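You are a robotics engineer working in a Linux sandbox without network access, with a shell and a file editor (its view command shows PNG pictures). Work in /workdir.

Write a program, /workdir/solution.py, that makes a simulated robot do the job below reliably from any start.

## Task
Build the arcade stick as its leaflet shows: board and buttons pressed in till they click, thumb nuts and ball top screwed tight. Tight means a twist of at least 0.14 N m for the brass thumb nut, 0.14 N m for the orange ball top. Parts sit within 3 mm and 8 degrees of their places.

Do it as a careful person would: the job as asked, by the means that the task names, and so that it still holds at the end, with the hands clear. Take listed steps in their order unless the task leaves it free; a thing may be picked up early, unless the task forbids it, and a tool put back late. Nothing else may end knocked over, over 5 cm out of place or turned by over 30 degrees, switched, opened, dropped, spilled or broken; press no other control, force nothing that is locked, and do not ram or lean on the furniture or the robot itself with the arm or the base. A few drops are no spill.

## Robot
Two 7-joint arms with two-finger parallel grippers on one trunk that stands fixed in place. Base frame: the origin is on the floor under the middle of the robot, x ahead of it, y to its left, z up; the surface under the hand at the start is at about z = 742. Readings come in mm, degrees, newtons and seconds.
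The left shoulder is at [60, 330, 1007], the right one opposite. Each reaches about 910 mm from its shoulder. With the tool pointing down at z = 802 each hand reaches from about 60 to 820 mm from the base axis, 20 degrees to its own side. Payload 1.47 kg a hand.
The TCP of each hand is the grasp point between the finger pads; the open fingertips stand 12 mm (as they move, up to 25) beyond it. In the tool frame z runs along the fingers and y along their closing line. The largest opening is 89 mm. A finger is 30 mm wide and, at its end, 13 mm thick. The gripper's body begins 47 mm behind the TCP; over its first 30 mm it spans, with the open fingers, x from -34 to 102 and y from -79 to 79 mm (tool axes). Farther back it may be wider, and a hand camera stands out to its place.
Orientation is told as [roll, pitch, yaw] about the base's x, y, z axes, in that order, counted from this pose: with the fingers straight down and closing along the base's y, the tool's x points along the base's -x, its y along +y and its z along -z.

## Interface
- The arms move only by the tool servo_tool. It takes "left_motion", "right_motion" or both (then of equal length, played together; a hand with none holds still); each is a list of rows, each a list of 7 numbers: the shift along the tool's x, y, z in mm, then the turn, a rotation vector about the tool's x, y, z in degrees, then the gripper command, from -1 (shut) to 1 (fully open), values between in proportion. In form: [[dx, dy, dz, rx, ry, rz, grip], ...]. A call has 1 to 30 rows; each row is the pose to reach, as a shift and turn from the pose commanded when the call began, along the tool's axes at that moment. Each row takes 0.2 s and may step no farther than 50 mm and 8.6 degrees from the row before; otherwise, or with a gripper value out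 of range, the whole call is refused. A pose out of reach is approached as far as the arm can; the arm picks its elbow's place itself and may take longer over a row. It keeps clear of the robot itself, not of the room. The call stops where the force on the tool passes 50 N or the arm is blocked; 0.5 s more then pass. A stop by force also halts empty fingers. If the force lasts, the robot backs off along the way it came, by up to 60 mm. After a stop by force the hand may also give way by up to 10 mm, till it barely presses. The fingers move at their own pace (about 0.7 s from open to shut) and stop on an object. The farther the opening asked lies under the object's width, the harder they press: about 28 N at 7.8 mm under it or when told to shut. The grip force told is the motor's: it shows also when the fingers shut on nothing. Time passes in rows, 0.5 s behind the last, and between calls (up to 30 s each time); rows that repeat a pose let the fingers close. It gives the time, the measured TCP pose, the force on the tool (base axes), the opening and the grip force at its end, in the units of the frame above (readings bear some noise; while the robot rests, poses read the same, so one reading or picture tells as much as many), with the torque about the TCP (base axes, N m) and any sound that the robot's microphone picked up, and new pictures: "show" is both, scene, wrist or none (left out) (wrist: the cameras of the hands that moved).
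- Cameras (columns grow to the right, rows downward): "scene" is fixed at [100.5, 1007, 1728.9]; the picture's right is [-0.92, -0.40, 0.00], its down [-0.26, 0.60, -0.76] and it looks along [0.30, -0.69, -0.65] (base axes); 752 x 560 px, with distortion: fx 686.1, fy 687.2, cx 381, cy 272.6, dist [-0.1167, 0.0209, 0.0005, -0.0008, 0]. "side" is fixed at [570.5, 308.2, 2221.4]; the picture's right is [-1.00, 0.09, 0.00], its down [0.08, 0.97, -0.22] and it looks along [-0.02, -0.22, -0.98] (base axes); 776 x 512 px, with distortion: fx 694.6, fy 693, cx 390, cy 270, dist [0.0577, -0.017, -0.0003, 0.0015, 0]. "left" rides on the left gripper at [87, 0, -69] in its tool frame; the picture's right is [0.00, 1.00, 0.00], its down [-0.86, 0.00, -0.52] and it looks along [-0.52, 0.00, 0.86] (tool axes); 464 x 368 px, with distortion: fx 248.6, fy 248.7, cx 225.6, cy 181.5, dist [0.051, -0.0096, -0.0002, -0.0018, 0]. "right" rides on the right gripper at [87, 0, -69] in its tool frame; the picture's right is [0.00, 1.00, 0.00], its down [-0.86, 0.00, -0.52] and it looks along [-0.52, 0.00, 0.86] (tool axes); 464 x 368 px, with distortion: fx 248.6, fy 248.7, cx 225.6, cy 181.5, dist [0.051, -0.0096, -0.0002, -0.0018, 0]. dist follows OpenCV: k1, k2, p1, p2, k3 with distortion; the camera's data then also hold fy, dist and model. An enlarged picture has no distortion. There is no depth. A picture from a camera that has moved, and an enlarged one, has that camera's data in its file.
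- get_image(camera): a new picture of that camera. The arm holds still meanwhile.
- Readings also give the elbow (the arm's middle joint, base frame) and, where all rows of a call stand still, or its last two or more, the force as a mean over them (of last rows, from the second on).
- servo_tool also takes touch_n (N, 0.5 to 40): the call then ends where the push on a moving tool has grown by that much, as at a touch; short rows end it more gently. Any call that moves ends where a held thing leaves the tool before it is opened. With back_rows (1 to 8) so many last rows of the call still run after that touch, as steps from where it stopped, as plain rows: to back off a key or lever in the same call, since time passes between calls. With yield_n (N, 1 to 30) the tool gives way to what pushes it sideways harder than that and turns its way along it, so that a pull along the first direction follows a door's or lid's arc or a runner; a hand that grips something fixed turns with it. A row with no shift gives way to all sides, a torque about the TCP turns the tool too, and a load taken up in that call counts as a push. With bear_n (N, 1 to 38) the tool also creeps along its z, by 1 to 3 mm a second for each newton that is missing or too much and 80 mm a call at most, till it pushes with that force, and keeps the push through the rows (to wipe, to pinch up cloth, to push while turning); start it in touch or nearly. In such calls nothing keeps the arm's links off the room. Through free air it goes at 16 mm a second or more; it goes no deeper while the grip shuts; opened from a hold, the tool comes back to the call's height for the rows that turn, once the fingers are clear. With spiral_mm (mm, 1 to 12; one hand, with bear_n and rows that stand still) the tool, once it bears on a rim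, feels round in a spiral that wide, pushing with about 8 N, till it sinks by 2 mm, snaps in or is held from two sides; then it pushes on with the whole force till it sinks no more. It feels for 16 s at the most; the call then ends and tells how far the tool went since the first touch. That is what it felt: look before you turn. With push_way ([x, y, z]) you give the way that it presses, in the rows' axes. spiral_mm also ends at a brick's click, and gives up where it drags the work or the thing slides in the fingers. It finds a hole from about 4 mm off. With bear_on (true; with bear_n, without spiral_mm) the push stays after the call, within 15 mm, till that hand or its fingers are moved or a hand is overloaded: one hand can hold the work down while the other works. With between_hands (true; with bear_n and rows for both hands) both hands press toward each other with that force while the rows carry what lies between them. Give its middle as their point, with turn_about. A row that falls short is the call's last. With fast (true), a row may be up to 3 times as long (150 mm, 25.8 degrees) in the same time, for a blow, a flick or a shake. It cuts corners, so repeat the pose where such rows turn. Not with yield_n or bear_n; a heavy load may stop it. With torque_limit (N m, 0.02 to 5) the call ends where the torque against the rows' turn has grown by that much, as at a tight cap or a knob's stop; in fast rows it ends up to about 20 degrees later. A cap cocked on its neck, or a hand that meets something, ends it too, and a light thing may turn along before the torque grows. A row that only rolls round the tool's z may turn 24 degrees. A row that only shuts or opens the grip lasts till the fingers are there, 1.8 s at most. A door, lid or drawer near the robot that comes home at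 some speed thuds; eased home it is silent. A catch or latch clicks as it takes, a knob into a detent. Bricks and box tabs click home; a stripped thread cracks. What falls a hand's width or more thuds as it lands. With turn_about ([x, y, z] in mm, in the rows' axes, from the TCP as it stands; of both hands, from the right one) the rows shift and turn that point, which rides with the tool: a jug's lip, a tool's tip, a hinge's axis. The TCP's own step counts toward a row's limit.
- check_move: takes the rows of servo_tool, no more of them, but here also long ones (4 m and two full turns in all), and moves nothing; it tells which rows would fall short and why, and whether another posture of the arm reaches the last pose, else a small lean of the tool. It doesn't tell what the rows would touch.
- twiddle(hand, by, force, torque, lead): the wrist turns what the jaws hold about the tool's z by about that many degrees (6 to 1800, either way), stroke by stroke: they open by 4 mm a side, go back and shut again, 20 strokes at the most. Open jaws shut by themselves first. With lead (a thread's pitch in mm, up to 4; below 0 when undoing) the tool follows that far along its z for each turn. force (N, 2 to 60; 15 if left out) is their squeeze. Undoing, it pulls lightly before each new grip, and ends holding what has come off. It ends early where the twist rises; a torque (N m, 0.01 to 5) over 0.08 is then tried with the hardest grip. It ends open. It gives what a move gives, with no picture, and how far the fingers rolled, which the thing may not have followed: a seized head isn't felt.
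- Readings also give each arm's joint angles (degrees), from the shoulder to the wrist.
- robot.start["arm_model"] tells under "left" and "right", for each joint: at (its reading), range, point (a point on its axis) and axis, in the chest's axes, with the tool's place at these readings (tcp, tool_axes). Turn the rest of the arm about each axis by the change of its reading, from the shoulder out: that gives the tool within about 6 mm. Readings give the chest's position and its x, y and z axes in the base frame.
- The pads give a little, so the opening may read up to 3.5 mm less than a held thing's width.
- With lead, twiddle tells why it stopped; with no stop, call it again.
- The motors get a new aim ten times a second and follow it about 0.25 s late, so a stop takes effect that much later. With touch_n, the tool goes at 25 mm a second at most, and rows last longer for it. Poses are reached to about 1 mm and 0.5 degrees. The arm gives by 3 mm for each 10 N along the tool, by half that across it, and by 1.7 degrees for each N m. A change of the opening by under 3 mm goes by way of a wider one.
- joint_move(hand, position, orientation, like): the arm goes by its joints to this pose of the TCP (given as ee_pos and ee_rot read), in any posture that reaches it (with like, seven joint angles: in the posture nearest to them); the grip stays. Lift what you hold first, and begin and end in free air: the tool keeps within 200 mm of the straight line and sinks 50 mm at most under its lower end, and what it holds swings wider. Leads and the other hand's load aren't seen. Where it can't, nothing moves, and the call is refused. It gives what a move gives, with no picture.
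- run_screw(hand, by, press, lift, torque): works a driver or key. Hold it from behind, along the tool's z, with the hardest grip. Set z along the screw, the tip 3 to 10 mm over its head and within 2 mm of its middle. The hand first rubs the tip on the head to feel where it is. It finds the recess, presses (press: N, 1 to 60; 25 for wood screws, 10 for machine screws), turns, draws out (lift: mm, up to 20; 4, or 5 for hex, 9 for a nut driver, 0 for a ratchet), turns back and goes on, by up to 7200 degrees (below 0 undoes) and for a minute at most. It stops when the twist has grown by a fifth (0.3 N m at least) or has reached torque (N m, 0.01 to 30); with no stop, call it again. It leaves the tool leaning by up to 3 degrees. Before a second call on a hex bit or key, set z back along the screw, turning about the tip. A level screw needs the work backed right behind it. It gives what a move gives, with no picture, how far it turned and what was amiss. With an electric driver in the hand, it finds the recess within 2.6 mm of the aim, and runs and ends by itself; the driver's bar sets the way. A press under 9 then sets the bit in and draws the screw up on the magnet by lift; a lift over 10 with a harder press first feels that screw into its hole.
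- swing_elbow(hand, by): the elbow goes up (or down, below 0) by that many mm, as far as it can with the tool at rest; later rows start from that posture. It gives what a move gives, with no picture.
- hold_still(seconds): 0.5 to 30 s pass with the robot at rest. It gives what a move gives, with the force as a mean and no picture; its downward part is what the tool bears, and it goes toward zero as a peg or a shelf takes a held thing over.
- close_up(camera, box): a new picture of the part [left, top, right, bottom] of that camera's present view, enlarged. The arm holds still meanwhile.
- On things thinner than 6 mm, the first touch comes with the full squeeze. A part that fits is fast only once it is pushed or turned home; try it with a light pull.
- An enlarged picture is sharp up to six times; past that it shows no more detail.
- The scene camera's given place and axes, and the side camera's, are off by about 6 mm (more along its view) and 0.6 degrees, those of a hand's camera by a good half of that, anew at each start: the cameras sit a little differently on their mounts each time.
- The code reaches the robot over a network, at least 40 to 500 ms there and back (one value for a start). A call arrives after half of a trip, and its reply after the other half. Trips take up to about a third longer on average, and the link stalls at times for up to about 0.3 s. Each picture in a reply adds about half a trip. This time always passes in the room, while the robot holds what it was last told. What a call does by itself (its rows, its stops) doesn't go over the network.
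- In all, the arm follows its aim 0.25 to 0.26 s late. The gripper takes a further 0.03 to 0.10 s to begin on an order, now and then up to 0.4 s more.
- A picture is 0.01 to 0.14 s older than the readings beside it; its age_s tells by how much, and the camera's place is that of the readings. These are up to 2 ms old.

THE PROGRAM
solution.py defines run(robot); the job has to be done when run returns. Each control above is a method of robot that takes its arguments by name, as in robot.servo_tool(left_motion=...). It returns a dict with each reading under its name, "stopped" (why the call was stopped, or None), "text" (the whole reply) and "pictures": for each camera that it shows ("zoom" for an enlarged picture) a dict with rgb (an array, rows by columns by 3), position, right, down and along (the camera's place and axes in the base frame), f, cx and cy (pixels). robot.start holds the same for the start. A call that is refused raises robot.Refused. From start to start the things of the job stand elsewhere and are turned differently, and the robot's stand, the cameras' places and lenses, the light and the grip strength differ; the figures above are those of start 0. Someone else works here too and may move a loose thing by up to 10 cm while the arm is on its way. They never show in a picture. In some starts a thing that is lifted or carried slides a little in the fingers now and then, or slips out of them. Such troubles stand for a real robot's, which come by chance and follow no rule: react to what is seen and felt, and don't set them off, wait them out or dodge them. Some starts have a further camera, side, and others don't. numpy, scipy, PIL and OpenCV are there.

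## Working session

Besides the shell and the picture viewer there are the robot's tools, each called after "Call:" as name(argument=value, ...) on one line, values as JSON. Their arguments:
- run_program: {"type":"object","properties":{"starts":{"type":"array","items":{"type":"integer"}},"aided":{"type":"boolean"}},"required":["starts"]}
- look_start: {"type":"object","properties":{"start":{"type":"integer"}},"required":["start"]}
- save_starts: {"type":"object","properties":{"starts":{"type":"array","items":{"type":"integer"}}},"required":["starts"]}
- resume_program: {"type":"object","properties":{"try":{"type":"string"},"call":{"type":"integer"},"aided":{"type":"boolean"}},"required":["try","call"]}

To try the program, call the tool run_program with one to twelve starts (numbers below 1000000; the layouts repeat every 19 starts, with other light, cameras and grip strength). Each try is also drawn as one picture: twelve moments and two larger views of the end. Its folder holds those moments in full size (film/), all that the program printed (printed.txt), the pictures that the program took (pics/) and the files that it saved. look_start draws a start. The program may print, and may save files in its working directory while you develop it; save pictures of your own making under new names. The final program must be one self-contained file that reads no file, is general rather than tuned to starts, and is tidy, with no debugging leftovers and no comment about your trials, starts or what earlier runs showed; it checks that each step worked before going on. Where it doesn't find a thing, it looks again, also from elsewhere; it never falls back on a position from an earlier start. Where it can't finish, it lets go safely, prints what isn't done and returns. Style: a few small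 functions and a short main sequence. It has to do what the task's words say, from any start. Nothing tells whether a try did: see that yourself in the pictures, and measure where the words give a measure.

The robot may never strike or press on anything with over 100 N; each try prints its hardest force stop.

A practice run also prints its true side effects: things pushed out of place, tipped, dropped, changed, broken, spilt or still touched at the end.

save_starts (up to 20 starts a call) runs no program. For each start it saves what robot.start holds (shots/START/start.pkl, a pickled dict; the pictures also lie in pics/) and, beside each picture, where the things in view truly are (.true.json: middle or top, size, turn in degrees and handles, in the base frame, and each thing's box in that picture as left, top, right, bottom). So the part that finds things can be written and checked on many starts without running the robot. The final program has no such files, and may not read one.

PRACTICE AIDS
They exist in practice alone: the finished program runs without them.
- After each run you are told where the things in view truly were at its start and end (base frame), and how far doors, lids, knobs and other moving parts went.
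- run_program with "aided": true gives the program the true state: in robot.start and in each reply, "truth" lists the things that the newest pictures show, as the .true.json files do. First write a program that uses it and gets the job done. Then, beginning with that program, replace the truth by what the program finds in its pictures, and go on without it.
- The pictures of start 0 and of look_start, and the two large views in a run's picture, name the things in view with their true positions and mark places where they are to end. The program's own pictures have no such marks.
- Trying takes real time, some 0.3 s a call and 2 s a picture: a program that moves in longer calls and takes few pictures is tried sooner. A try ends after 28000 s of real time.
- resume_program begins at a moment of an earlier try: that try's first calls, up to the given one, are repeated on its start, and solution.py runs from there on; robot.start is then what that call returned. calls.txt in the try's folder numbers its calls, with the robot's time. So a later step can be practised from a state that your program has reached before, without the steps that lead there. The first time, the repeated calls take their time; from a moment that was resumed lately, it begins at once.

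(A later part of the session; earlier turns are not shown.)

```bash
cd /workdir; cat lg.sh ctx.sh; python3 sm.py 022; for s in 0 2; do echo == $s; grep -E "^(STEP|SETBACK|DROP|DONE)|found (lever|board)|_id_(lever|board|top)" runs/022_start$s/log.txt | cut -c1-210; done
```

```text
#!/bin/bash
# lg.sh RUN START STEP N [EXCLUDE]
awk "/^STEP $3 /{f=1} f" runs/$1_start$2/log.txt | grep -v "scan<\|^ found\|park<\|${5:-options}" | sed -E 's/ j\[[^]]*\]//; s/ \[[0-9]+\] / /; s/; the commanded pose.*//; s/the force on the tool changed by as much as was asked/TOUCH/; s/<go_to_best//; s/<mount//g' | cut -c1-170 | head -$4
#!/bin/bash
# ctx.sh RUN START PATTERN BEFORE AFTER [WIDTH]
grep -v "scan<\|^ found\|options\|park<" runs/$1_start$2/log.txt | sed -E 's/ j\[[^]]*\]//; s/ \[[0-9]+\] / /; s/; the commanded pose.*//; s/the force on the tool changed by as much as was asked/TOUCH/' | grep -B$4 -A$5 -m${7:-1} -E "$3" | cut -c1-${6:-190}
0 pre: 0l:R! 0l:!!!!! 0l:!!!!! 0l:!!!DR<thud>! 0l:!!! 1b:! 1b:! 1b:! 1b:[lower<close]! 1b:R<thud>! 1b:! 2t:R! 2t:
1 pre: 0l:R<thud>! 0l:!!D! 0l:!R! 0l:!R<thud>! 0l:! 1b:R! 1b:R! 1b:!+ 2t:R! 2t:!
2 pre: 0l:R! 0l:! 0l:!R<thud>! 0l:!R<thud>! 0l:!!!!! 1b:R<thud>! 1b:!! 1b:[lower<close][work_fingers<close]! 1b:![lower<close]! 1b:[lower<close]! 1b:[lower<close]! 2t:R! 2t:S!
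3 pre: 0l:S 1t: 2t:R! 2t:!D 3t:R<thud>! 3t:D 4t:[lower<close]D[lower<close]DD! 4t:!R<thud>! 4t:![lower<close] 5t:!!!! 5t:!!!! 5t:!! 5t:!!!!!
4 pre: 0l: 1t: 2t:R! 2t:!D 3t:DR! 3t:! 4t:DD! 4t:D! 4t:D! 4t:D! 5t:DR<thud>! 5t:!!!!! 5t:!!!!! 5t:!!!D!!
6 pre: 0l:S 1t: 2t:R<thud>! 2t:!D! 2t:! 3t:R<thud>! 3t:!D 4t:R! 4t:D 5t:!R<thud>! 5t:!S!
7 pre: 0l: 1t: 2s:R<thud>! 2s:!D 3d:R! 3d:![settle<close][lower<close]! 3d:[lower<close]! 3d:[lower<close]! 3d:!!!! 3d:! 4b:R! 4b:!SRSRSRSRSRSRSS! 4b:!SRS! 4b:
8 pre: 0l:S 1t: 2s:R! 2s:!D! 2s:![lower<close]D[lower<close]D[lower<close]D[lower<close]DDD! 2s:!!!!! 3d:R! 3d:![lower<close]! 3d:[lower<close]! 3d:[lower<close]! 3d:[lower<close]! 3d:[lower<close]R! 4b:DR! 4b:(1070)(364T)(3T)!
9 pre: 0l:! 0l:! 1t: 2s:R<thud>! 2s:![lower<close]! 2s:[lower<close]! 2s:[lower<close]! 3d:R<thud>! 3d:![lower<close]! 3d:[lower<close]! 3d:[lower<close]! 3d:[lower<close]! 3d:[lower<close]! 4b:R<thud>! 4b:!SRSRSRSRSRSRS! 4b:!SRSRSRSRSRS
10 pre: 0l: 1t: 2t:R<thud>! 2t:!S 3t:DR! 3t:![lower<close]D! 3t:[lower<close]DDD[lower<close]DD! 3t:D! 4t:R! 4t: 5t:![lower<close]DR! 5t:!DD! 5t:!!!!! 5t:!!!!!
11 pre: 0l: 1t: 2r:R! 2r:!DD* 3y:R<thud>! 3y:!D* 4b:R! 4b:!D* 5w:R! 5w:![lower<close]D*!
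15 pre: 0l:! 1t: 2r:R<thud>! 2r:!D* 3y:R! 3y:! 3y:!D* 4b:R! 4b:![settle<close][lower<close]! 4b:[settle<close][lower<close]! 4b:[settle<close][lower<close]! 5w:R! 5w:!!!!! 5w:![settle<close][lower<close]! 5w:[settle<close][lower<close]!!
== 0
 found lever unit [([524, -56, 742], 0, 0.78), ([558, -486, 750], 0, 0.64), ([562, -556, 750], 0, 0.53), ([700, -250, 742], 0, 0.47), ([366, -76, 742], 0, 0.54)]
 found board [([568, 62, 762], 0, 0.64), ([328, 324, 750], 0, 0.48), ([622, -278, 762], 0, 0.34), ([562, -190, 750], 0, 0.31), ([302, -500, 742], 0, 0.2)]
STEP 0 lever unit [-80.  -4.   7.] t199 [441] cpu 47
  k005_id_lever q 0.64 [523.66, -56.55, 742.0] yaw 0.2 tilt 0.0 moved [-0.34, -0.55, 0.0]
DROP lever unit [480.89, -64.05, 867.32] yaw 90.1 tilt 6.6
SETBACK the lever unit has slipped out
 found lever unit [([320, -72, 750], 0, 0.54), ([624, 41, 778], 90, 0.48), ([339, -139, 770], 90, 0.52), ([343, -233, 778], 90, 0.5), ([372, -72, 742], 0, 0.49)]
 found board [([536, 16, 750], 0, 0.54), ([330, 320, 750], 0, 0.45), ([634, -276, 750], 0, 0.3), ([554, -180, 762], 0, 0.3), ([302, -500, 742], 0, 0.2)]
STEP 0 lever unit [-80.  -4.   7.] t376 [796] cpu 97
  k009_id_lever q 0.09 [535.32, -86.3, 762.39] yaw -168.1 tilt 43.1 moved [11.66, -29.75, 20.39]
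SETBACK the lever unit isn't where it was expected
  k010_id_lever q 0.24 [319.97, -62.36, 742.0] yaw 0.7 tilt 0.0 moved [-0.03, 9.64, -8.0] in case [-100.6, -54.1, 0.0]
SETBACK the lever unit isn't where it was expected
  k011_id_lever q 0.15 [251.37, -150.25, 770.02] yaw 95.0 tilt 91.4 moved [-87.62, -11.14, 0.12]
SETBACK the lever unit isn't where it was expected
  k012_id_lever q 0.25 [254.11, -232.36, 768.75] yaw 90.0 tilt 85.8 moved [-88.54, 0.99, -9.15]
SETBACK the lever unit isn't where it was expected
SETBACK no lever unit is in sight
 found lever unit [([562, -502, 742], 0, 0.51), ([633, 33, 778], 90, 0.51), ([370, -80, 742], 0, 0.54), ([332, -44, 742], 0, 0.53), ([341, -211, 770], 90, 0.52)]
 found board [([536, 16, 750], 0, 0.65), ([326, 322, 742], 0, 0.47), ([624, -276, 762], 0, 0.32), ([560, -192, 750], 0, 0.31), ([302, -500, 742], 0, 0.2)]
STEP 0 lever unit [-80.  -4.   7.] t624 [1395] cpu 211
  k014_id_lever q 0.15 [500.68, -61.87, 762.55] yaw 91.8 tilt 38.7 moved [-22.98, -5.33, 20.55]
SETBACK the lever unit isn't where it was expected
  k015_id_lever q 0.11 [370.55, -80.46, 742.0] yaw 25.9 tilt 0.0 moved [0.55, -0.46, 0.0] in case [-82.1, -3.7, 0.0]
SETBACK the lever unit isn't where it was expected
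  k016_id_lever q 0.33 [338.46, 5.53, 783.62] yaw -0.1 tilt 90.5 moved [6.46, 49.53, 41.62]
SETBACK the lever unit isn't where it was expected
  k017_id_lever q 0.33 [337.26, -215.49, 771.04] yaw -89.7 tilt 88.9 moved [-3.73, -4.39, 1.14] in case [52.7, -37.8, 29.0]
SETBACK the lever unit isn't where it was expected
SETBACK no lever unit is in sight
 found lever unit [([562, -496, 750], 0, 0.53), ([368, -76, 742], 0, 0.53), ([626, 39, 778], 90, 0.47), ([341, -229, 770], 90, 0.52), ([426, -64, 750], 0, 0.51)]
 found board [([536, 16, 750], 0, 0.66), ([330, 322, 750], 0, 0.47), ([622, -278, 762], 0, 0.34), ([556, -194, 750], 0, 0.3), ([302, -500, 742], 0, 0.2)]
STEP 0 lever unit [-80.  -4.   7.] t872 [2041] cpu 333
  k019_id_lever q 0.08 [525.32, -87.53, 759.92] yaw -158.6 tilt 43.4 moved [1.67, -30.98, 17.92]
SETBACK the lever unit isn't where it was expected
  k020_id_lever q 0.32 [562.99, -468.17, 770.77] yaw -0.3 tilt 45.0 moved [0.99, 27.83, 20.77]
SETBACK the lever unit isn't where it was expected
  k021_id_lever q 0.31 [445.09, -60.18, 761.29] yaw -89.9 tilt 41.7 moved [19.09, 3.82, 11.29] in case [-101.9, 71.0, 19.3]
SETBACK the lever unit isn't where it was expected
  k022_id_lever q 0.62 [627.04, 40.0, 775.53] yaw -37.8 tilt 89.9 moved [0.79, 0.94, -2.37]
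  k025_id_lever q 0.71 [755.12, 227.48, 742.0] yaw 116.4 tilt 0.0 moved [-4.78, 6.83, -5.39]
DROP lever unit [751.01, 212.16, 887.11] yaw -65.1 tilt 32.3
SETBACK the lever unit has slipped out
 found lever unit [([562, -496, 750], 0, 0.5), ([334, -44, 742], 0, 0.52), ([339, -139, 770], 90, 0.51), ([374, -78, 742], 0, 0.5), ([402, 400, 742], 0, 0.49)]
 found board [([536, 16, 750], 0, 0.54), ([330, 320, 750], 0, 0.45), ([634, -278, 750], 0, 0.3), ([554, -180, 762], 0, 0.3), ([302, -500, 742], 0, 0.2)]
STEP 0 lever unit [-80.  -4.   7.] t1221 [2660] cpu 461
  k029_id_lever q 0.11 [760.32, 199.62, 763.5] yaw -178.3 tilt 47.5 moved [5.2, -27.85, 21.5]
SETBACK the lever unit isn't where it was expected
  k030_id_lever q 0.18 [402.65, 400.77, 742.0] yaw 90.2 tilt 0.0 moved [0.65, 0.77, 0.0]
SETBACK the lever unit isn't where it was expected
SETBACK no lever unit is in sight
STEP 1 board [40.   8.  13.5] t1312 [2892] cpu 504
  k031_id_board q 0.77 [535.83, 18.76, 747.05] yaw 0.2 tilt 19.9 moved [-0.17, 2.76, -2.95]
SETBACK the board didn't come up with the fingers
 found board [([536, 16, 750], 0, 0.65), ([332, 318, 750], 0, 0.25), ([304, -502, 742], 0, 0.2), ([568, -198, 742], 0, 0.19), ([646, -288, 742], 0, 0.16)]
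STEP 1 board [40.   8.  13.5] t1460 [3138] cpu 549
  k034_id_board q 0.87 [536.68, 18.42, 747.86] yaw 0.1 tilt 16.9 moved [0.85, -0.34, 0.81]
SETBACK the board didn't come up with the fingers
 found board [([538, 18, 750], 0, 0.64), ([332, 318, 750], 0, 0.26), ([302, -500, 742], 0, 0.2), ([570, -196, 742], 0, 0.18), ([646, -290, 742], 0, 0.15)]
STEP 1 board [40.   8.  13.5] t1627 [3392] cpu 586
  k037_id_board q 0.76 [538.34, 20.13, 748.13] yaw -0.1 tilt 21.0 moved [1.66, 1.71, 0.27]
SETBACK the board didn't come up with the fingers
 found board [([538, 18, 750], 0, 0.54), ([334, 318, 750], 0, 0.23), ([302, -500, 742], 0, 0.18), ([546, -168, 762], 0, 0.17), ([648, -288, 742], 0, 0.16)]
STEP 1 board [40.   8.  13.5] t1806 [3627] cpu 634
  k040_id_board q 0.74 [538.44, 20.08, 748.18] yaw -0.0 tilt 18.2 moved [0.1, -0.05, 0.05]
SETBACK the board didn't come up with the fingers
 found board [([540, 6, 750], 0, 0.64), ([332, 318, 750], 0, 0.24), ([304, -500, 742], 0, 0.2), ([568, -200, 742], 0, 0.19), ([646, -288, 742], 0, 0.16)]
STEP 1 board [40.   8.  13.5] t1982 [3846] cpu 671
  k043_id_board q 0.83 [539.76, 6.96, 746.19] yaw -0.0 tilt 10.7 moved [1.31, -13.12, -1.99]
DROP board [532.97, 3.3, 857.96] yaw 0.0 tilt 24.4
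SETBACK the board has slipped out
 found board [([534, 4, 742], 0, 0.63), ([332, 318, 750], 0, 0.27), ([302, -500, 742], 0, 0.2), ([566, -198, 742], 0, 0.18), ([646, -290, 742], 0, 0.15)]
STEP 1 board [40.   8.  13.5] t2159 [4143] cpu 711
  k047_id_board q 0.66 [533.65, 5.14, 742.0] yaw 0.4 tilt 0.0 moved [-6.11, -1.82, -4.19]
SETBACK the board didn't come up with the fingers
STEP 2 top panel [ 0.  0. 50.] t2220 [4221] cpu 713
  k049_id_top q 0.88 [380.0, 115.05, 762.0] yaw -89.9 tilt 0.0 moved [-0.0, 1.05, 0.0]
DROP top panel [382.72, 78.44, 867.29] yaw -91.9 tilt 6.1
SETBACK the top panel has slipped out
STEP 2 top panel [ 0.  0. 50.] t2370 [4464] cpu 759
== 2
 found lever unit [([540, -22, 742], 0, 0.79), ([562, -486, 750], 0, 0.62), ([562, -556, 750], 0, 0.5), ([710, -130, 742], 0, 0.41), ([322, 352, 742], 0, 0.53)]
 found board [([568, 62, 762], 0, 0.63), ([324, 344, 750], 0, 0.42), ([410, -396, 750], 0, 0.33), ([508, -94, 762], 0, 0.28), ([302, -500, 742], 0, 0.19)]
STEP 0 lever unit [-80.  -4.   7.] t187 [410] cpu 46
  k005_id_lever q 0.69 [539.45, -21.64, 742.0] yaw -0.0 tilt 0.0 moved [-0.55, 0.36, 0.0]
DROP lever unit [544.39, -19.86, 801.17] yaw -89.8 tilt 5.5
SETBACK the lever unit has slipped out
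 found lever unit [([544, -18, 742], 0, 0.76), ([347, -135, 770], 90, 0.51), ([390, 364, 742], 0, 0.43), ([351, -253, 770], 90, 0.49), ([328, -88, 750], 0, 0.49)]
 found board [([324, 346, 750], 0, 0.46), ([568, 62, 762], 0, 0.46), ([412, -396, 750], 0, 0.32), ([510, -98, 762], 0, 0.27), ([302, -500, 742], 0, 0.18)]
STEP 0 lever unit [-80.  -4.   7.] t347 [741] cpu 94
  k009_id_lever q 0.73 [544.25, -18.9, 742.0] yaw -0.2 tilt 0.0 moved [4.8, 2.74, 0.0]
SETBACK the lever unit has moved
 found lever unit [([592, -58, 742], 0, 0.75), ([558, -496, 750], 0, 0.52), ([351, -231, 770], 90, 0.53), ([374, -96, 742], 0, 0.52), ([414, 383, 770], 90, 0.5)]
 found board [([568, 62, 762], 0, 0.66), ([326, 346, 750], 0, 0.43), ([428, -394, 762], 0, 0.32), ([508, -94, 762], 0, 0.29), ([302, -502, 742], 0, 0.19)]
STEP 0 lever unit [-80.  -4.   7.] t493 [995] cpu 138
  k012_id_lever q 0.15 [537.76, 28.32, 791.63] yaw -0.1 tilt 89.7 moved [-6.49, 47.23, 49.63]
SETBACK the lever unit isn't where it was expected
  k013_id_lever q 0.77 [591.98, -58.81, 742.0] yaw -0.3 tilt 0.0 moved [-0.02, -0.81, 0.0]
DROP lever unit [577.56, -50.69, 856.3] yaw -88.2 tilt 21.6
SETBACK the lever unit has slipped out
 found lever unit [([556, -44, 742], 0, 0.76), ([558, -492, 750], 0, 0.54), ([351, -225, 770], 90, 0.53), ([372, -92, 742], 0, 0.52), ([349, -167, 770], 90, 0.5)]
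 found board [([568, 62, 762], 0, 0.63), ([324, 346, 750], 0, 0.42), ([410, -394, 750], 0, 0.32), ([508, -94, 762], 0, 0.28), ([304, -500, 742], 0, 0.18)]
STEP 0 lever unit [-80.  -4.   7.] t674 [1341] cpu 196
  k017_id_lever q 0.15 [605.17, -29.81, 778.4] yaw -32.2 tilt 87.0 moved [13.18, 29.0, 36.4]
SETBACK the lever unit isn't where it was expected
  k018_id_lever q 0.68 [556.49, -43.74, 742.0] yaw -1.0 tilt 0.0 moved [0.49, 0.26, 0.0]
DROP lever unit [533.63, -39.2, 882.83] yaw -179.8 tilt 15.5
SETBACK the lever unit has slipped out
 found lever unit [([560, -486, 750], 0, 0.53), ([402, 400, 742], 0, 0.52), ([347, -129, 770], 90, 0.51), ([416, 383, 770], 90, 0.47), ([351, -255, 770], 90, 0.49)]
 found board [([568, 62, 762], 0, 0.49), ([324, 346, 750], 0, 0.45), ([412, -396, 750], 0, 0.32), ([508, -96, 762], 0, 0.24), ([302, -500, 742], 0, 0.18)]
STEP 0 lever unit [-80.  -4.   7.] t866 [1861] cpu 268
  k022_id_lever q 0.09 [515.91, -71.91, 777.89] yaw 121.8 tilt 91.2 moved [-40.57, -28.17, 35.89]
SETBACK the lever unit isn't where it was expected
  k023_id_lever q 0.28 [563.03, -512.39, 762.09] yaw -179.3 tilt 42.8 moved [3.03, -26.39, 12.09]
SETBACK the lever unit isn't where it was expected
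  k024_id_lever q 0.29 [405.07, 369.4, 774.66] yaw 179.9 tilt 85.5 moved [3.07, -30.6, 32.66]
SETBACK the lever unit isn't where it was expected
  k025_id_lever q 0.16 [272.49, -120.5, 781.07] yaw 87.2 tilt 92.5 moved [-74.5, 8.61, 11.17]
SETBACK the lever unit isn't where it was expected
SETBACK no lever unit is in sight
STEP 1 board [40.   8.  13.5] t996 [2143] cpu 342
  k026_id_board q 0.64 [566.56, 62.16, 762.0] yaw -89.9 tilt 0.0 moved [-1.44, 0.16, 0.0]
DROP board [553.21, 42.87, 884.03] yaw -85.9 tilt 34.5
SETBACK the board has slipped out
 found board [([550, 4, 750], 0, 0.51), ([352, 366, 762], 0, 0.19), ([302, -502, 742], 0, 0.19), ([398, -400, 742], 0, 0.18), ([520, -80, 750], 0, 0.15)]
STEP 1 board [40.   8.  13.5] t1142 [2430] cpu 377
  k030_id_board q 0.00 [572.58, 54.72, 753.71] yaw 89.5 tilt 0.0 moved [6.02, -7.44, -8.29]
SETBACK the board isn't where it was expected
  k031_id_board q 0.70 [550.81, 3.85, 747.23] yaw -59.4 tilt 8.2 moved [0.81, -0.15, -2.77]
SETBACK the board didn't come up with the fingers
 found board [([554, -8, 750], 0, 0.49), ([340, 368, 750], 0, 0.18), ([302, -504, 742], 0, 0.18), ([398, -400, 742], 0, 0.17), ([288, 348, 742], 0, 0.14)]
STEP 1 board [40.   8.  13.5] t1308 [2759] cpu 430
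  k034_id_board q 0.70 [554.1, -8.85, 747.07] yaw -58.9 tilt 0.0 moved [3.29, -12.7, -0.16]
SETBACK the board didn't come up with the fingers
 found board [([568, -22, 742], 0, 0.58), ([340, 370, 750], 0, 0.21), ([302, -500, 742], 0, 0.17), ([434, -400, 742], 0, 0.17), ([286, 350, 742], 0, 0.13)]
STEP 1 board [40.   8.  13.5] t1466 [2999] cpu 471
  k037_id_board q 0.39 [561.08, -10.97, 742.0] yaw -61.1 tilt 0.0 moved [6.98, -2.12, -5.07]
SETBACK the board isn't where it was expected
  k038_id_board q 0.76 [567.08, -21.93, 742.0] yaw -61.2 tilt 0.0 moved [-0.92, 0.07, -0.0]
SETBACK something is in the way of the fingers at the board
 found board [([566, -22, 742], 0, 0.5), ([340, 368, 750], 0, 0.2), ([302, -502, 742], 0, 0.18), ([398, -400, 742], 0, 0.18), ([514, -82, 762], 0, 0.14)]
STEP 1 board [40.   8.  13.5] t1635 [3290] cpu 510
  k041_id_board q 0.73 [567.2, -21.89, 742.0] yaw -61.0 tilt 0.0 moved [0.12, 0.03, 0.0]
SETBACK something is in the way of the fingers at the board
 found board [([568, -22, 742], 0, 0.53), ([340, 368, 750], 0, 0.18), ([302, -500, 742], 0, 0.18), ([398, -400, 742], 0, 0.18), ([286, 348, 742], 0, 0.13)]
STEP 1 board [40.   8.  13.5] t1789 [3506] cpu 548
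  k044_id_board q 0.77 [566.9, -21.94, 742.0] yaw -61.0 tilt 0.0 moved [-0.3, -0.04, -0.0]
SETBACK something is in the way of the fingers at the board
STEP 2 top panel [ 0.  0. 50.] t1849 [3573] cpu 550
  k046_id_top q 0.86 [357.66, 115.89, 762.0] yaw -98.5 tilt 0.0 moved [-0.34, -0.11, 0.0]
DROP top panel [362.31, 102.2, 894.11] yaw -99.9 tilt 8.0
SETBACK the top panel has slipped out
STEP 2 top panel [ 0.  0. 50.] t1979 [3759] cpu 586
  k050_id_top q 0.89 [363.31, 102.08, 762.0] yaw -100.6 tilt 0.0 moved [5.65, -13.82, 0.0]
  k054_id_top q 0.86 [382.36, -182.84, 792.0] yaw -87.2 tilt 0.0 moved [-1.37, -1.85, 0.0] in case [1.8, -1.4, 50.0]
DONE top panel case [382.36, -182.84, 742.0] yaw -87.2 tilt 0.0
SETBACK the test is over
```

```bash
cd /workdir && cat slips.py; for r in 017 018 019 020 021; do for f in runs/${r}_start*/printed.txt; do grep -H -E "slipped|isn't held|turned in|has moved" $f 2>/dev/null; done; done | sed 's/runs.//; s/.printed.txt:Looking again//' | uniq -c
```

```text
import re,glob,sys
for f in sorted(glob.glob('runs/019_*/log.txt')+glob.glob('runs/021_*/log.txt')):
    L=open(f).read().split('\n'); n=0; step=''
    for i,l in enumerate(L):
        if l.startswith('STEP'): step=' '.join(l.split()[1:3])
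        if 'work_fingers<close_on' in l: n+=1; last=i
        if l.startswith('SETBACK') and ('left the tool' in l or 'slipped out' in l):
            g=lambda s:re.search(r't(\d+) .*?(\[[-\d., ]+\]) (\[[-\d., ]+\]) F(\[[^]]*\]) o([\d.]+)',re.sub(r' \[\d+\] ',' ',s))
            a=g(L[last]); b=g(L[i-1]) or g(L[i-2]) or a
            idl=[x for x in L[:last] if '_id_' in x][-1]
            print(f.split('/')[1],step,'carry',n,'| id',re.search(r'\[.*tilt [\d.]+',idl)[0],'| shut t',a[1],a[2],a[3],'o',a[5],'| lost t',b[1],b[2],(re.search(r'row \d+',l) or [''])[0])
      1 017_start0: the lever unit has moved.
      1 017_start1: the thumb nut has slipped out.
      2 017_start11: the red button has moved.
      1 017_start12: the board has moved.
      1 017_start15: the thumb nut has moved.
      1 017_start2: the red button has moved.
      1 018_start12: the thumb nut has slipped out.
      1 018_start13: the top panel has slipped out.
      1 018_start13: the white button has moved.
      2 018_start14: the top panel has slipped out.
      1 018_start14: the case has moved.
      1 018_start16: the thumb nut has slipped out.
      1 018_start18: the thumb nut has slipped out.
      1 018_start3: the thumb nut has slipped out.
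      1 018_start3: the sleeve isn't held as it should be.
      2 018_start5: the case has moved.
      1 018_start6: the thumb nut has slipped out.
      1 018_start6: the thumb nut isn't held as it should be.
      2 018_start6: the case has moved.
      2 018_start7: the case has moved.
      1 019_start21: the white button has slipped out.
      1 019_start23: the red button has moved.
      1 019_start24: the lever unit has moved.
      1 019_start34: the green button has slipped out.
      1 021_start42: the thumb nut has moved.
      1 021_start46: the thumb nut has moved.
      1 021_start46: the dust washer has moved.
      1 021_start48: the thumb nut has slipped out.
      1 021_start49: the thumb nut has slipped out.
      1 021_start50: the lever unit isn't held as it should be.
      4 021_start51: the dust washer has moved.
      1 021_start53: the dust washer has slipped out.
```

```bash
cd /workdir && ./ctx.sh 022 2 "in the way of the fingers at the board" 14 0; echo; ./ctx.sh 022 9 "in the way of the fingers at the dust" 12 0; echo; ./ctx.sh 022 9 "in the way of the fingers at the sleeve" 12 0; echo;  ./ctx.sh 022 15 "in the way of the fingers at the blue" 12 0
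```

```text
    t1508 l travel<go_to_best [527.2, -35.4, 890.6] [-0.2, -0.2, 45.0] F[-0.1, -0.4, -0.1] o88.7 
    t1513 l travel<go_to_best [572.7, -40.2, 891.5] [0.3, -0.1, 119.9] F[0.3, 0.6, -0.8] o88.7 
  k037_id_board q 0.39 [561.08, -10.97, 742.0] yaw -61.1 tilt 0.0 moved [6.98, -2.12, -5.07]
SETBACK the board isn't where it was expected
    t1518 l travel<go_to_best [567.3, -58.3, 886.6] [0.1, 0.1, 90.0] F[-0.4, 0.6, 0.2] o88.7 
    t1522 l travel<go_to_best [534.2, -30.1, 884.1] [0.1, -0.2, 14.9] F[0.2, -0.7, 0.9] o88.7 
  k038_id_board q 0.76 [567.08, -21.93, 742.0] yaw -61.2 tilt 0.0 moved [-0.92, 0.07, -0.0]
    t1529 l travel<go_to_best [528.6, -27.2, 893.0] [0.0, 0.1, 160.6] F[-1.3, -1.0, -0.4] o88.7 
    t1532 l travel<go_to_best [560.2, -26.4, 806.9] [0.0, -0.2, -151.4] F[0.3, -0.1, -0.6] o88.7 
    t1533 l work_fingers<take<mount<mount [560.3, -26.3, 807.0] [0.0, -0.2, -151.4] F[0.0, -0.4, -0.5] o76.6 
  k039_take_board q 0.59 [567.41, -21.76, 742.0] yaw -61.1 tilt 0.0 moved [0.33, 0.17, -0.0]
    t1536 l settle<close_on<take [561.4, -25.5, 779.0] [0.0, -0.2, -151.4] F[-0.4, -0.4, -0.1] o76.6 
    t1537 l settle<close_on<take [560.0, -24.7, 779.3] [0.0, -0.1, -150.9] F[-0.1, 1.0, -0.2] o76.6 
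    t1539 l lower<close_on<take [559.8, -25.0, 766.4] [-0.4, 0.2, -150.9] F[0.3, -0.4, 0.1] o76.6 stopped in row 7 (left hand): TOUCH
SETBACK something is in the way of the fingers at the board

    t1264 l travel<go_to_best [588.6, 29.7, 898.7] [0.3, 0.0, 30.3] F[-0.6, 0.0, 0.3] o88.9 
    t1269 l travel<go_to_best [622.9, 10.0, 897.8] [-0.1, 0.2, 89.9] F[0.3, 0.0, 0.8] o88.9 
  k039_id_dust q 0.00 [624.38, 53.09, 760.63] yaw -81.9 tilt 66.8 moved [1.89, 1.99, -1.37]
SETBACK the dust washer isn't where it was expected
    t1284 l travel<go_to_best [596.9, -3.0, 887.0] [0.1, 0.0, 89.9] F[-0.3, 0.2, 0.7] o88.9 
    t1288 l travel<go_to_best [559.8, 18.1, 886.7] [0.0, 0.0, 30.2] F[-0.8, 0.1, -0.4] o88.9 
  k040_id_dust q 0.81 [594.78, 39.18, 750.0] yaw 0.0 tilt 0.0 moved [-1.22, -0.82, 0.0]
    t1297 l travel<go_to_best [594.6, 41.0, 814.8] [-0.1, 29.9, 74.9] F[0.1, -0.8, -0.4] o88.9 
    t1298 l work_fingers<take<mount<mount [594.6, 40.7, 815.3] [-0.1, 29.8, 74.9] F[-1.0, 0.5, 0.7] o52.0 
  k041_take_dust q 0.97 [594.51, 38.97, 750.0] yaw 0.0 tilt 0.0 moved [-0.26, -0.21, 0.0]
    t1300 l settle<close_on<take [595.6, 40.5, 784.1] [0.0, 30.4, 75.0] F[-0.5, -0.1, 0.3] o52.0 
    t1302 l lower<close_on<take [595.6, 40.0, 777.1] [0.0, 30.4, 74.9] F[0.0, -0.6, 0.5] o52.0 stopped in row 5 (left hand): TOUCH
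SETBACK something is in the way of the fingers at the dust washer

SETBACK the sleeve isn't where it was expected
    t689 l travel<go_to_best [732.8, 172.7, 856.3] [0.0, -19.9, -89.9] F[0.8, 0.6, 0.4] o88.9 
    t694 l travel<go_to_best [529.9, 117.7, 892.1] [0.1, -20.0, 157.8] F[0.0, -0.1, 0.9] o88.9 
    t699 l travel<go_to_best [668.0, 53.8, 891.5] [0.1, -19.9, 30.2] F[0.6, 0.2, 0.0] o88.9 
    t700 l travel<go_to_best [664.7, 53.8, 856.6] [-0.1, -20.1, 30.3] F[-0.5, -0.3, 0.0] o88.9 
  k026_id_sleeve q 0.90 [719.65, 93.26, 747.85] yaw 93.1 tilt 89.9 moved [0.35, -0.74, -0.4]
    t711 l travel<go_to_best [529.9, 85.6, 891.6] [-1.4, 18.2, 146.1] F[0.4, -0.5, 0.0] o88.9 
    t724 l travel<go_to_best [723.4, 92.6, 815.7] [-0.3, 30.1, -177.1] F[0.4, 0.3, -0.7] o88.9 
    t725 l work_fingers<take<mount<mount [723.4, 92.6, 815.8] [-0.3, 30.1, -177.1] F[-0.1, 0.1, -0.1] o27.1 
  k027_take_sleeve q 0.54 [719.42, 93.55, 747.85] yaw 92.7 tilt 89.9 moved [-0.23, 0.3, -0.0]
    t728 l settle<close_on<take [723.1, 93.4, 792.5] [0.2, 30.0, -176.9] F[0.3, 0.5, 0.1] o27.1 
    t730 l lower<close_on<take [724.3, 93.7, 781.4] [0.2, 30.0, -176.9] F[-1.2, -0.1, 0.8] o27.1 stopped in row 7 (left hand): TOUCH
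SETBACK something is in the way of the fingers at the sleeve

    t1269 r travel<go_to_best [457.1, -138.8, 886.8] [0.1, 0.0, -44.9] F[0.0, -0.2, -0.2] o88.7 
  k057_id_blue q 0.00 [482.38, -158.67, 742.0] yaw 0.1 tilt 0.0 moved [-0.0, -0.0, -0.0]
SETBACK the blue button isn't where it was expected
    t1278 r travel<go_to_best [401.1, -93.6, 886.1] [-0.1, 0.3, -60.0] F[0.0, -0.3, 0.0] o88.7 
    t1282 r travel<go_to_best [433.0, -90.1, 887.5] [0.1, 0.0, -120.1] F[-0.5, 0.1, -0.1] o88.7 
  k058_id_blue q 0.55 [417.51, -113.26, 772.74] yaw 5.6 tilt 142.4 moved [-4.49, 6.74, 30.74]
    t1294 r travel<go_to_best [429.8, -134.2, 852.7] [0.0, 0.1, 119.5] F[-0.9, 0.8, 0.5] o88.7 
    t1297 r travel<go_to_best [428.3, -133.8, 816.6] [-0.1, 0.1, 119.5] F[0.0, -0.1, 0.5] o88.7 
    t1298 r work_fingers<take<mount<mount [428.8, -133.7, 817.8] [0.0, 0.0, 119.4] F[0.1, 0.1, 3.5] o47.3 
  k059_take_blue q 0.44 [417.42, -112.29, 772.74] yaw 6.1 tilt 142.4 moved [-0.09, 0.96, 0.0]
    t1299 r settle<close_on<take [428.9, -133.7, 817.9] [0.1, 0.0, 119.5] F[-0.4, -1.1, 2.4] o47.3 stopped in row 2 (right hand): TOUCH
    t1300 r lower<close_on<take [428.9, -133.7, 817.9] [0.1, 0.1, 119.5] F[-0.4, -0.3, 2.1] o47.3 stopped in row 2 (right hand): TOUCH
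SETBACK something is in the way of the fingers at the blue button
```

```bash
cd /workdir && cat sheet.py; python3 sheet.py 1860 0.66 runs/022_start2/k038*.jpg runs/022_start2/k039*.jpg runs/022_start0/k031*.jpg runs/022_start0/k032*.jpg runs/022_start9/k040*.jpg runs/022_start9/k041*.jpg runs/022_start9/k026*.jpg runs/022_start9/k027*.jpg runs/022_start15/k058*.jpg runs/022_start15/k059*.jpg runs/022_start0/k047*.jpg runs/022_start0/k048*.jpg
```

```text
import sys,cv2,numpy as np,os
# sheet.py WIDTH SCALE files... : packs pictures in rows, with names
W,sc=int(sys.argv[1]),float(sys.argv[2]); rows=[[]]
for f in sys.argv[3:]:
    im=cv2.imread(f); im=cv2.resize(im,None,fx=sc,fy=sc,interpolation=cv2.INTER_AREA)[:,:W].copy()
    t=f.split('start')[-1][:-4]; cv2.putText(im,t,(2,12),0,0.45,(0,0,0),3); cv2.putText(im,t,(2,12),0,0.45,(255,255,255),1)
    if sum(i.shape[1] for i in rows[-1])+im.shape[1]>W: rows.append([])
    rows[-1].append(im)
out=[]
for r in rows:
    h=max(i.shape[0] for i in r); r=np.hstack([np.pad(i,((0,h-i.shape[0]),(0,0),(0,0))) for i in r]); out.append(np.pad(r,((0,2),(0,W-r.shape[1]),(0,0))))
cv2.imwrite('/workdir/v/a.png',np.vstack(out))
```

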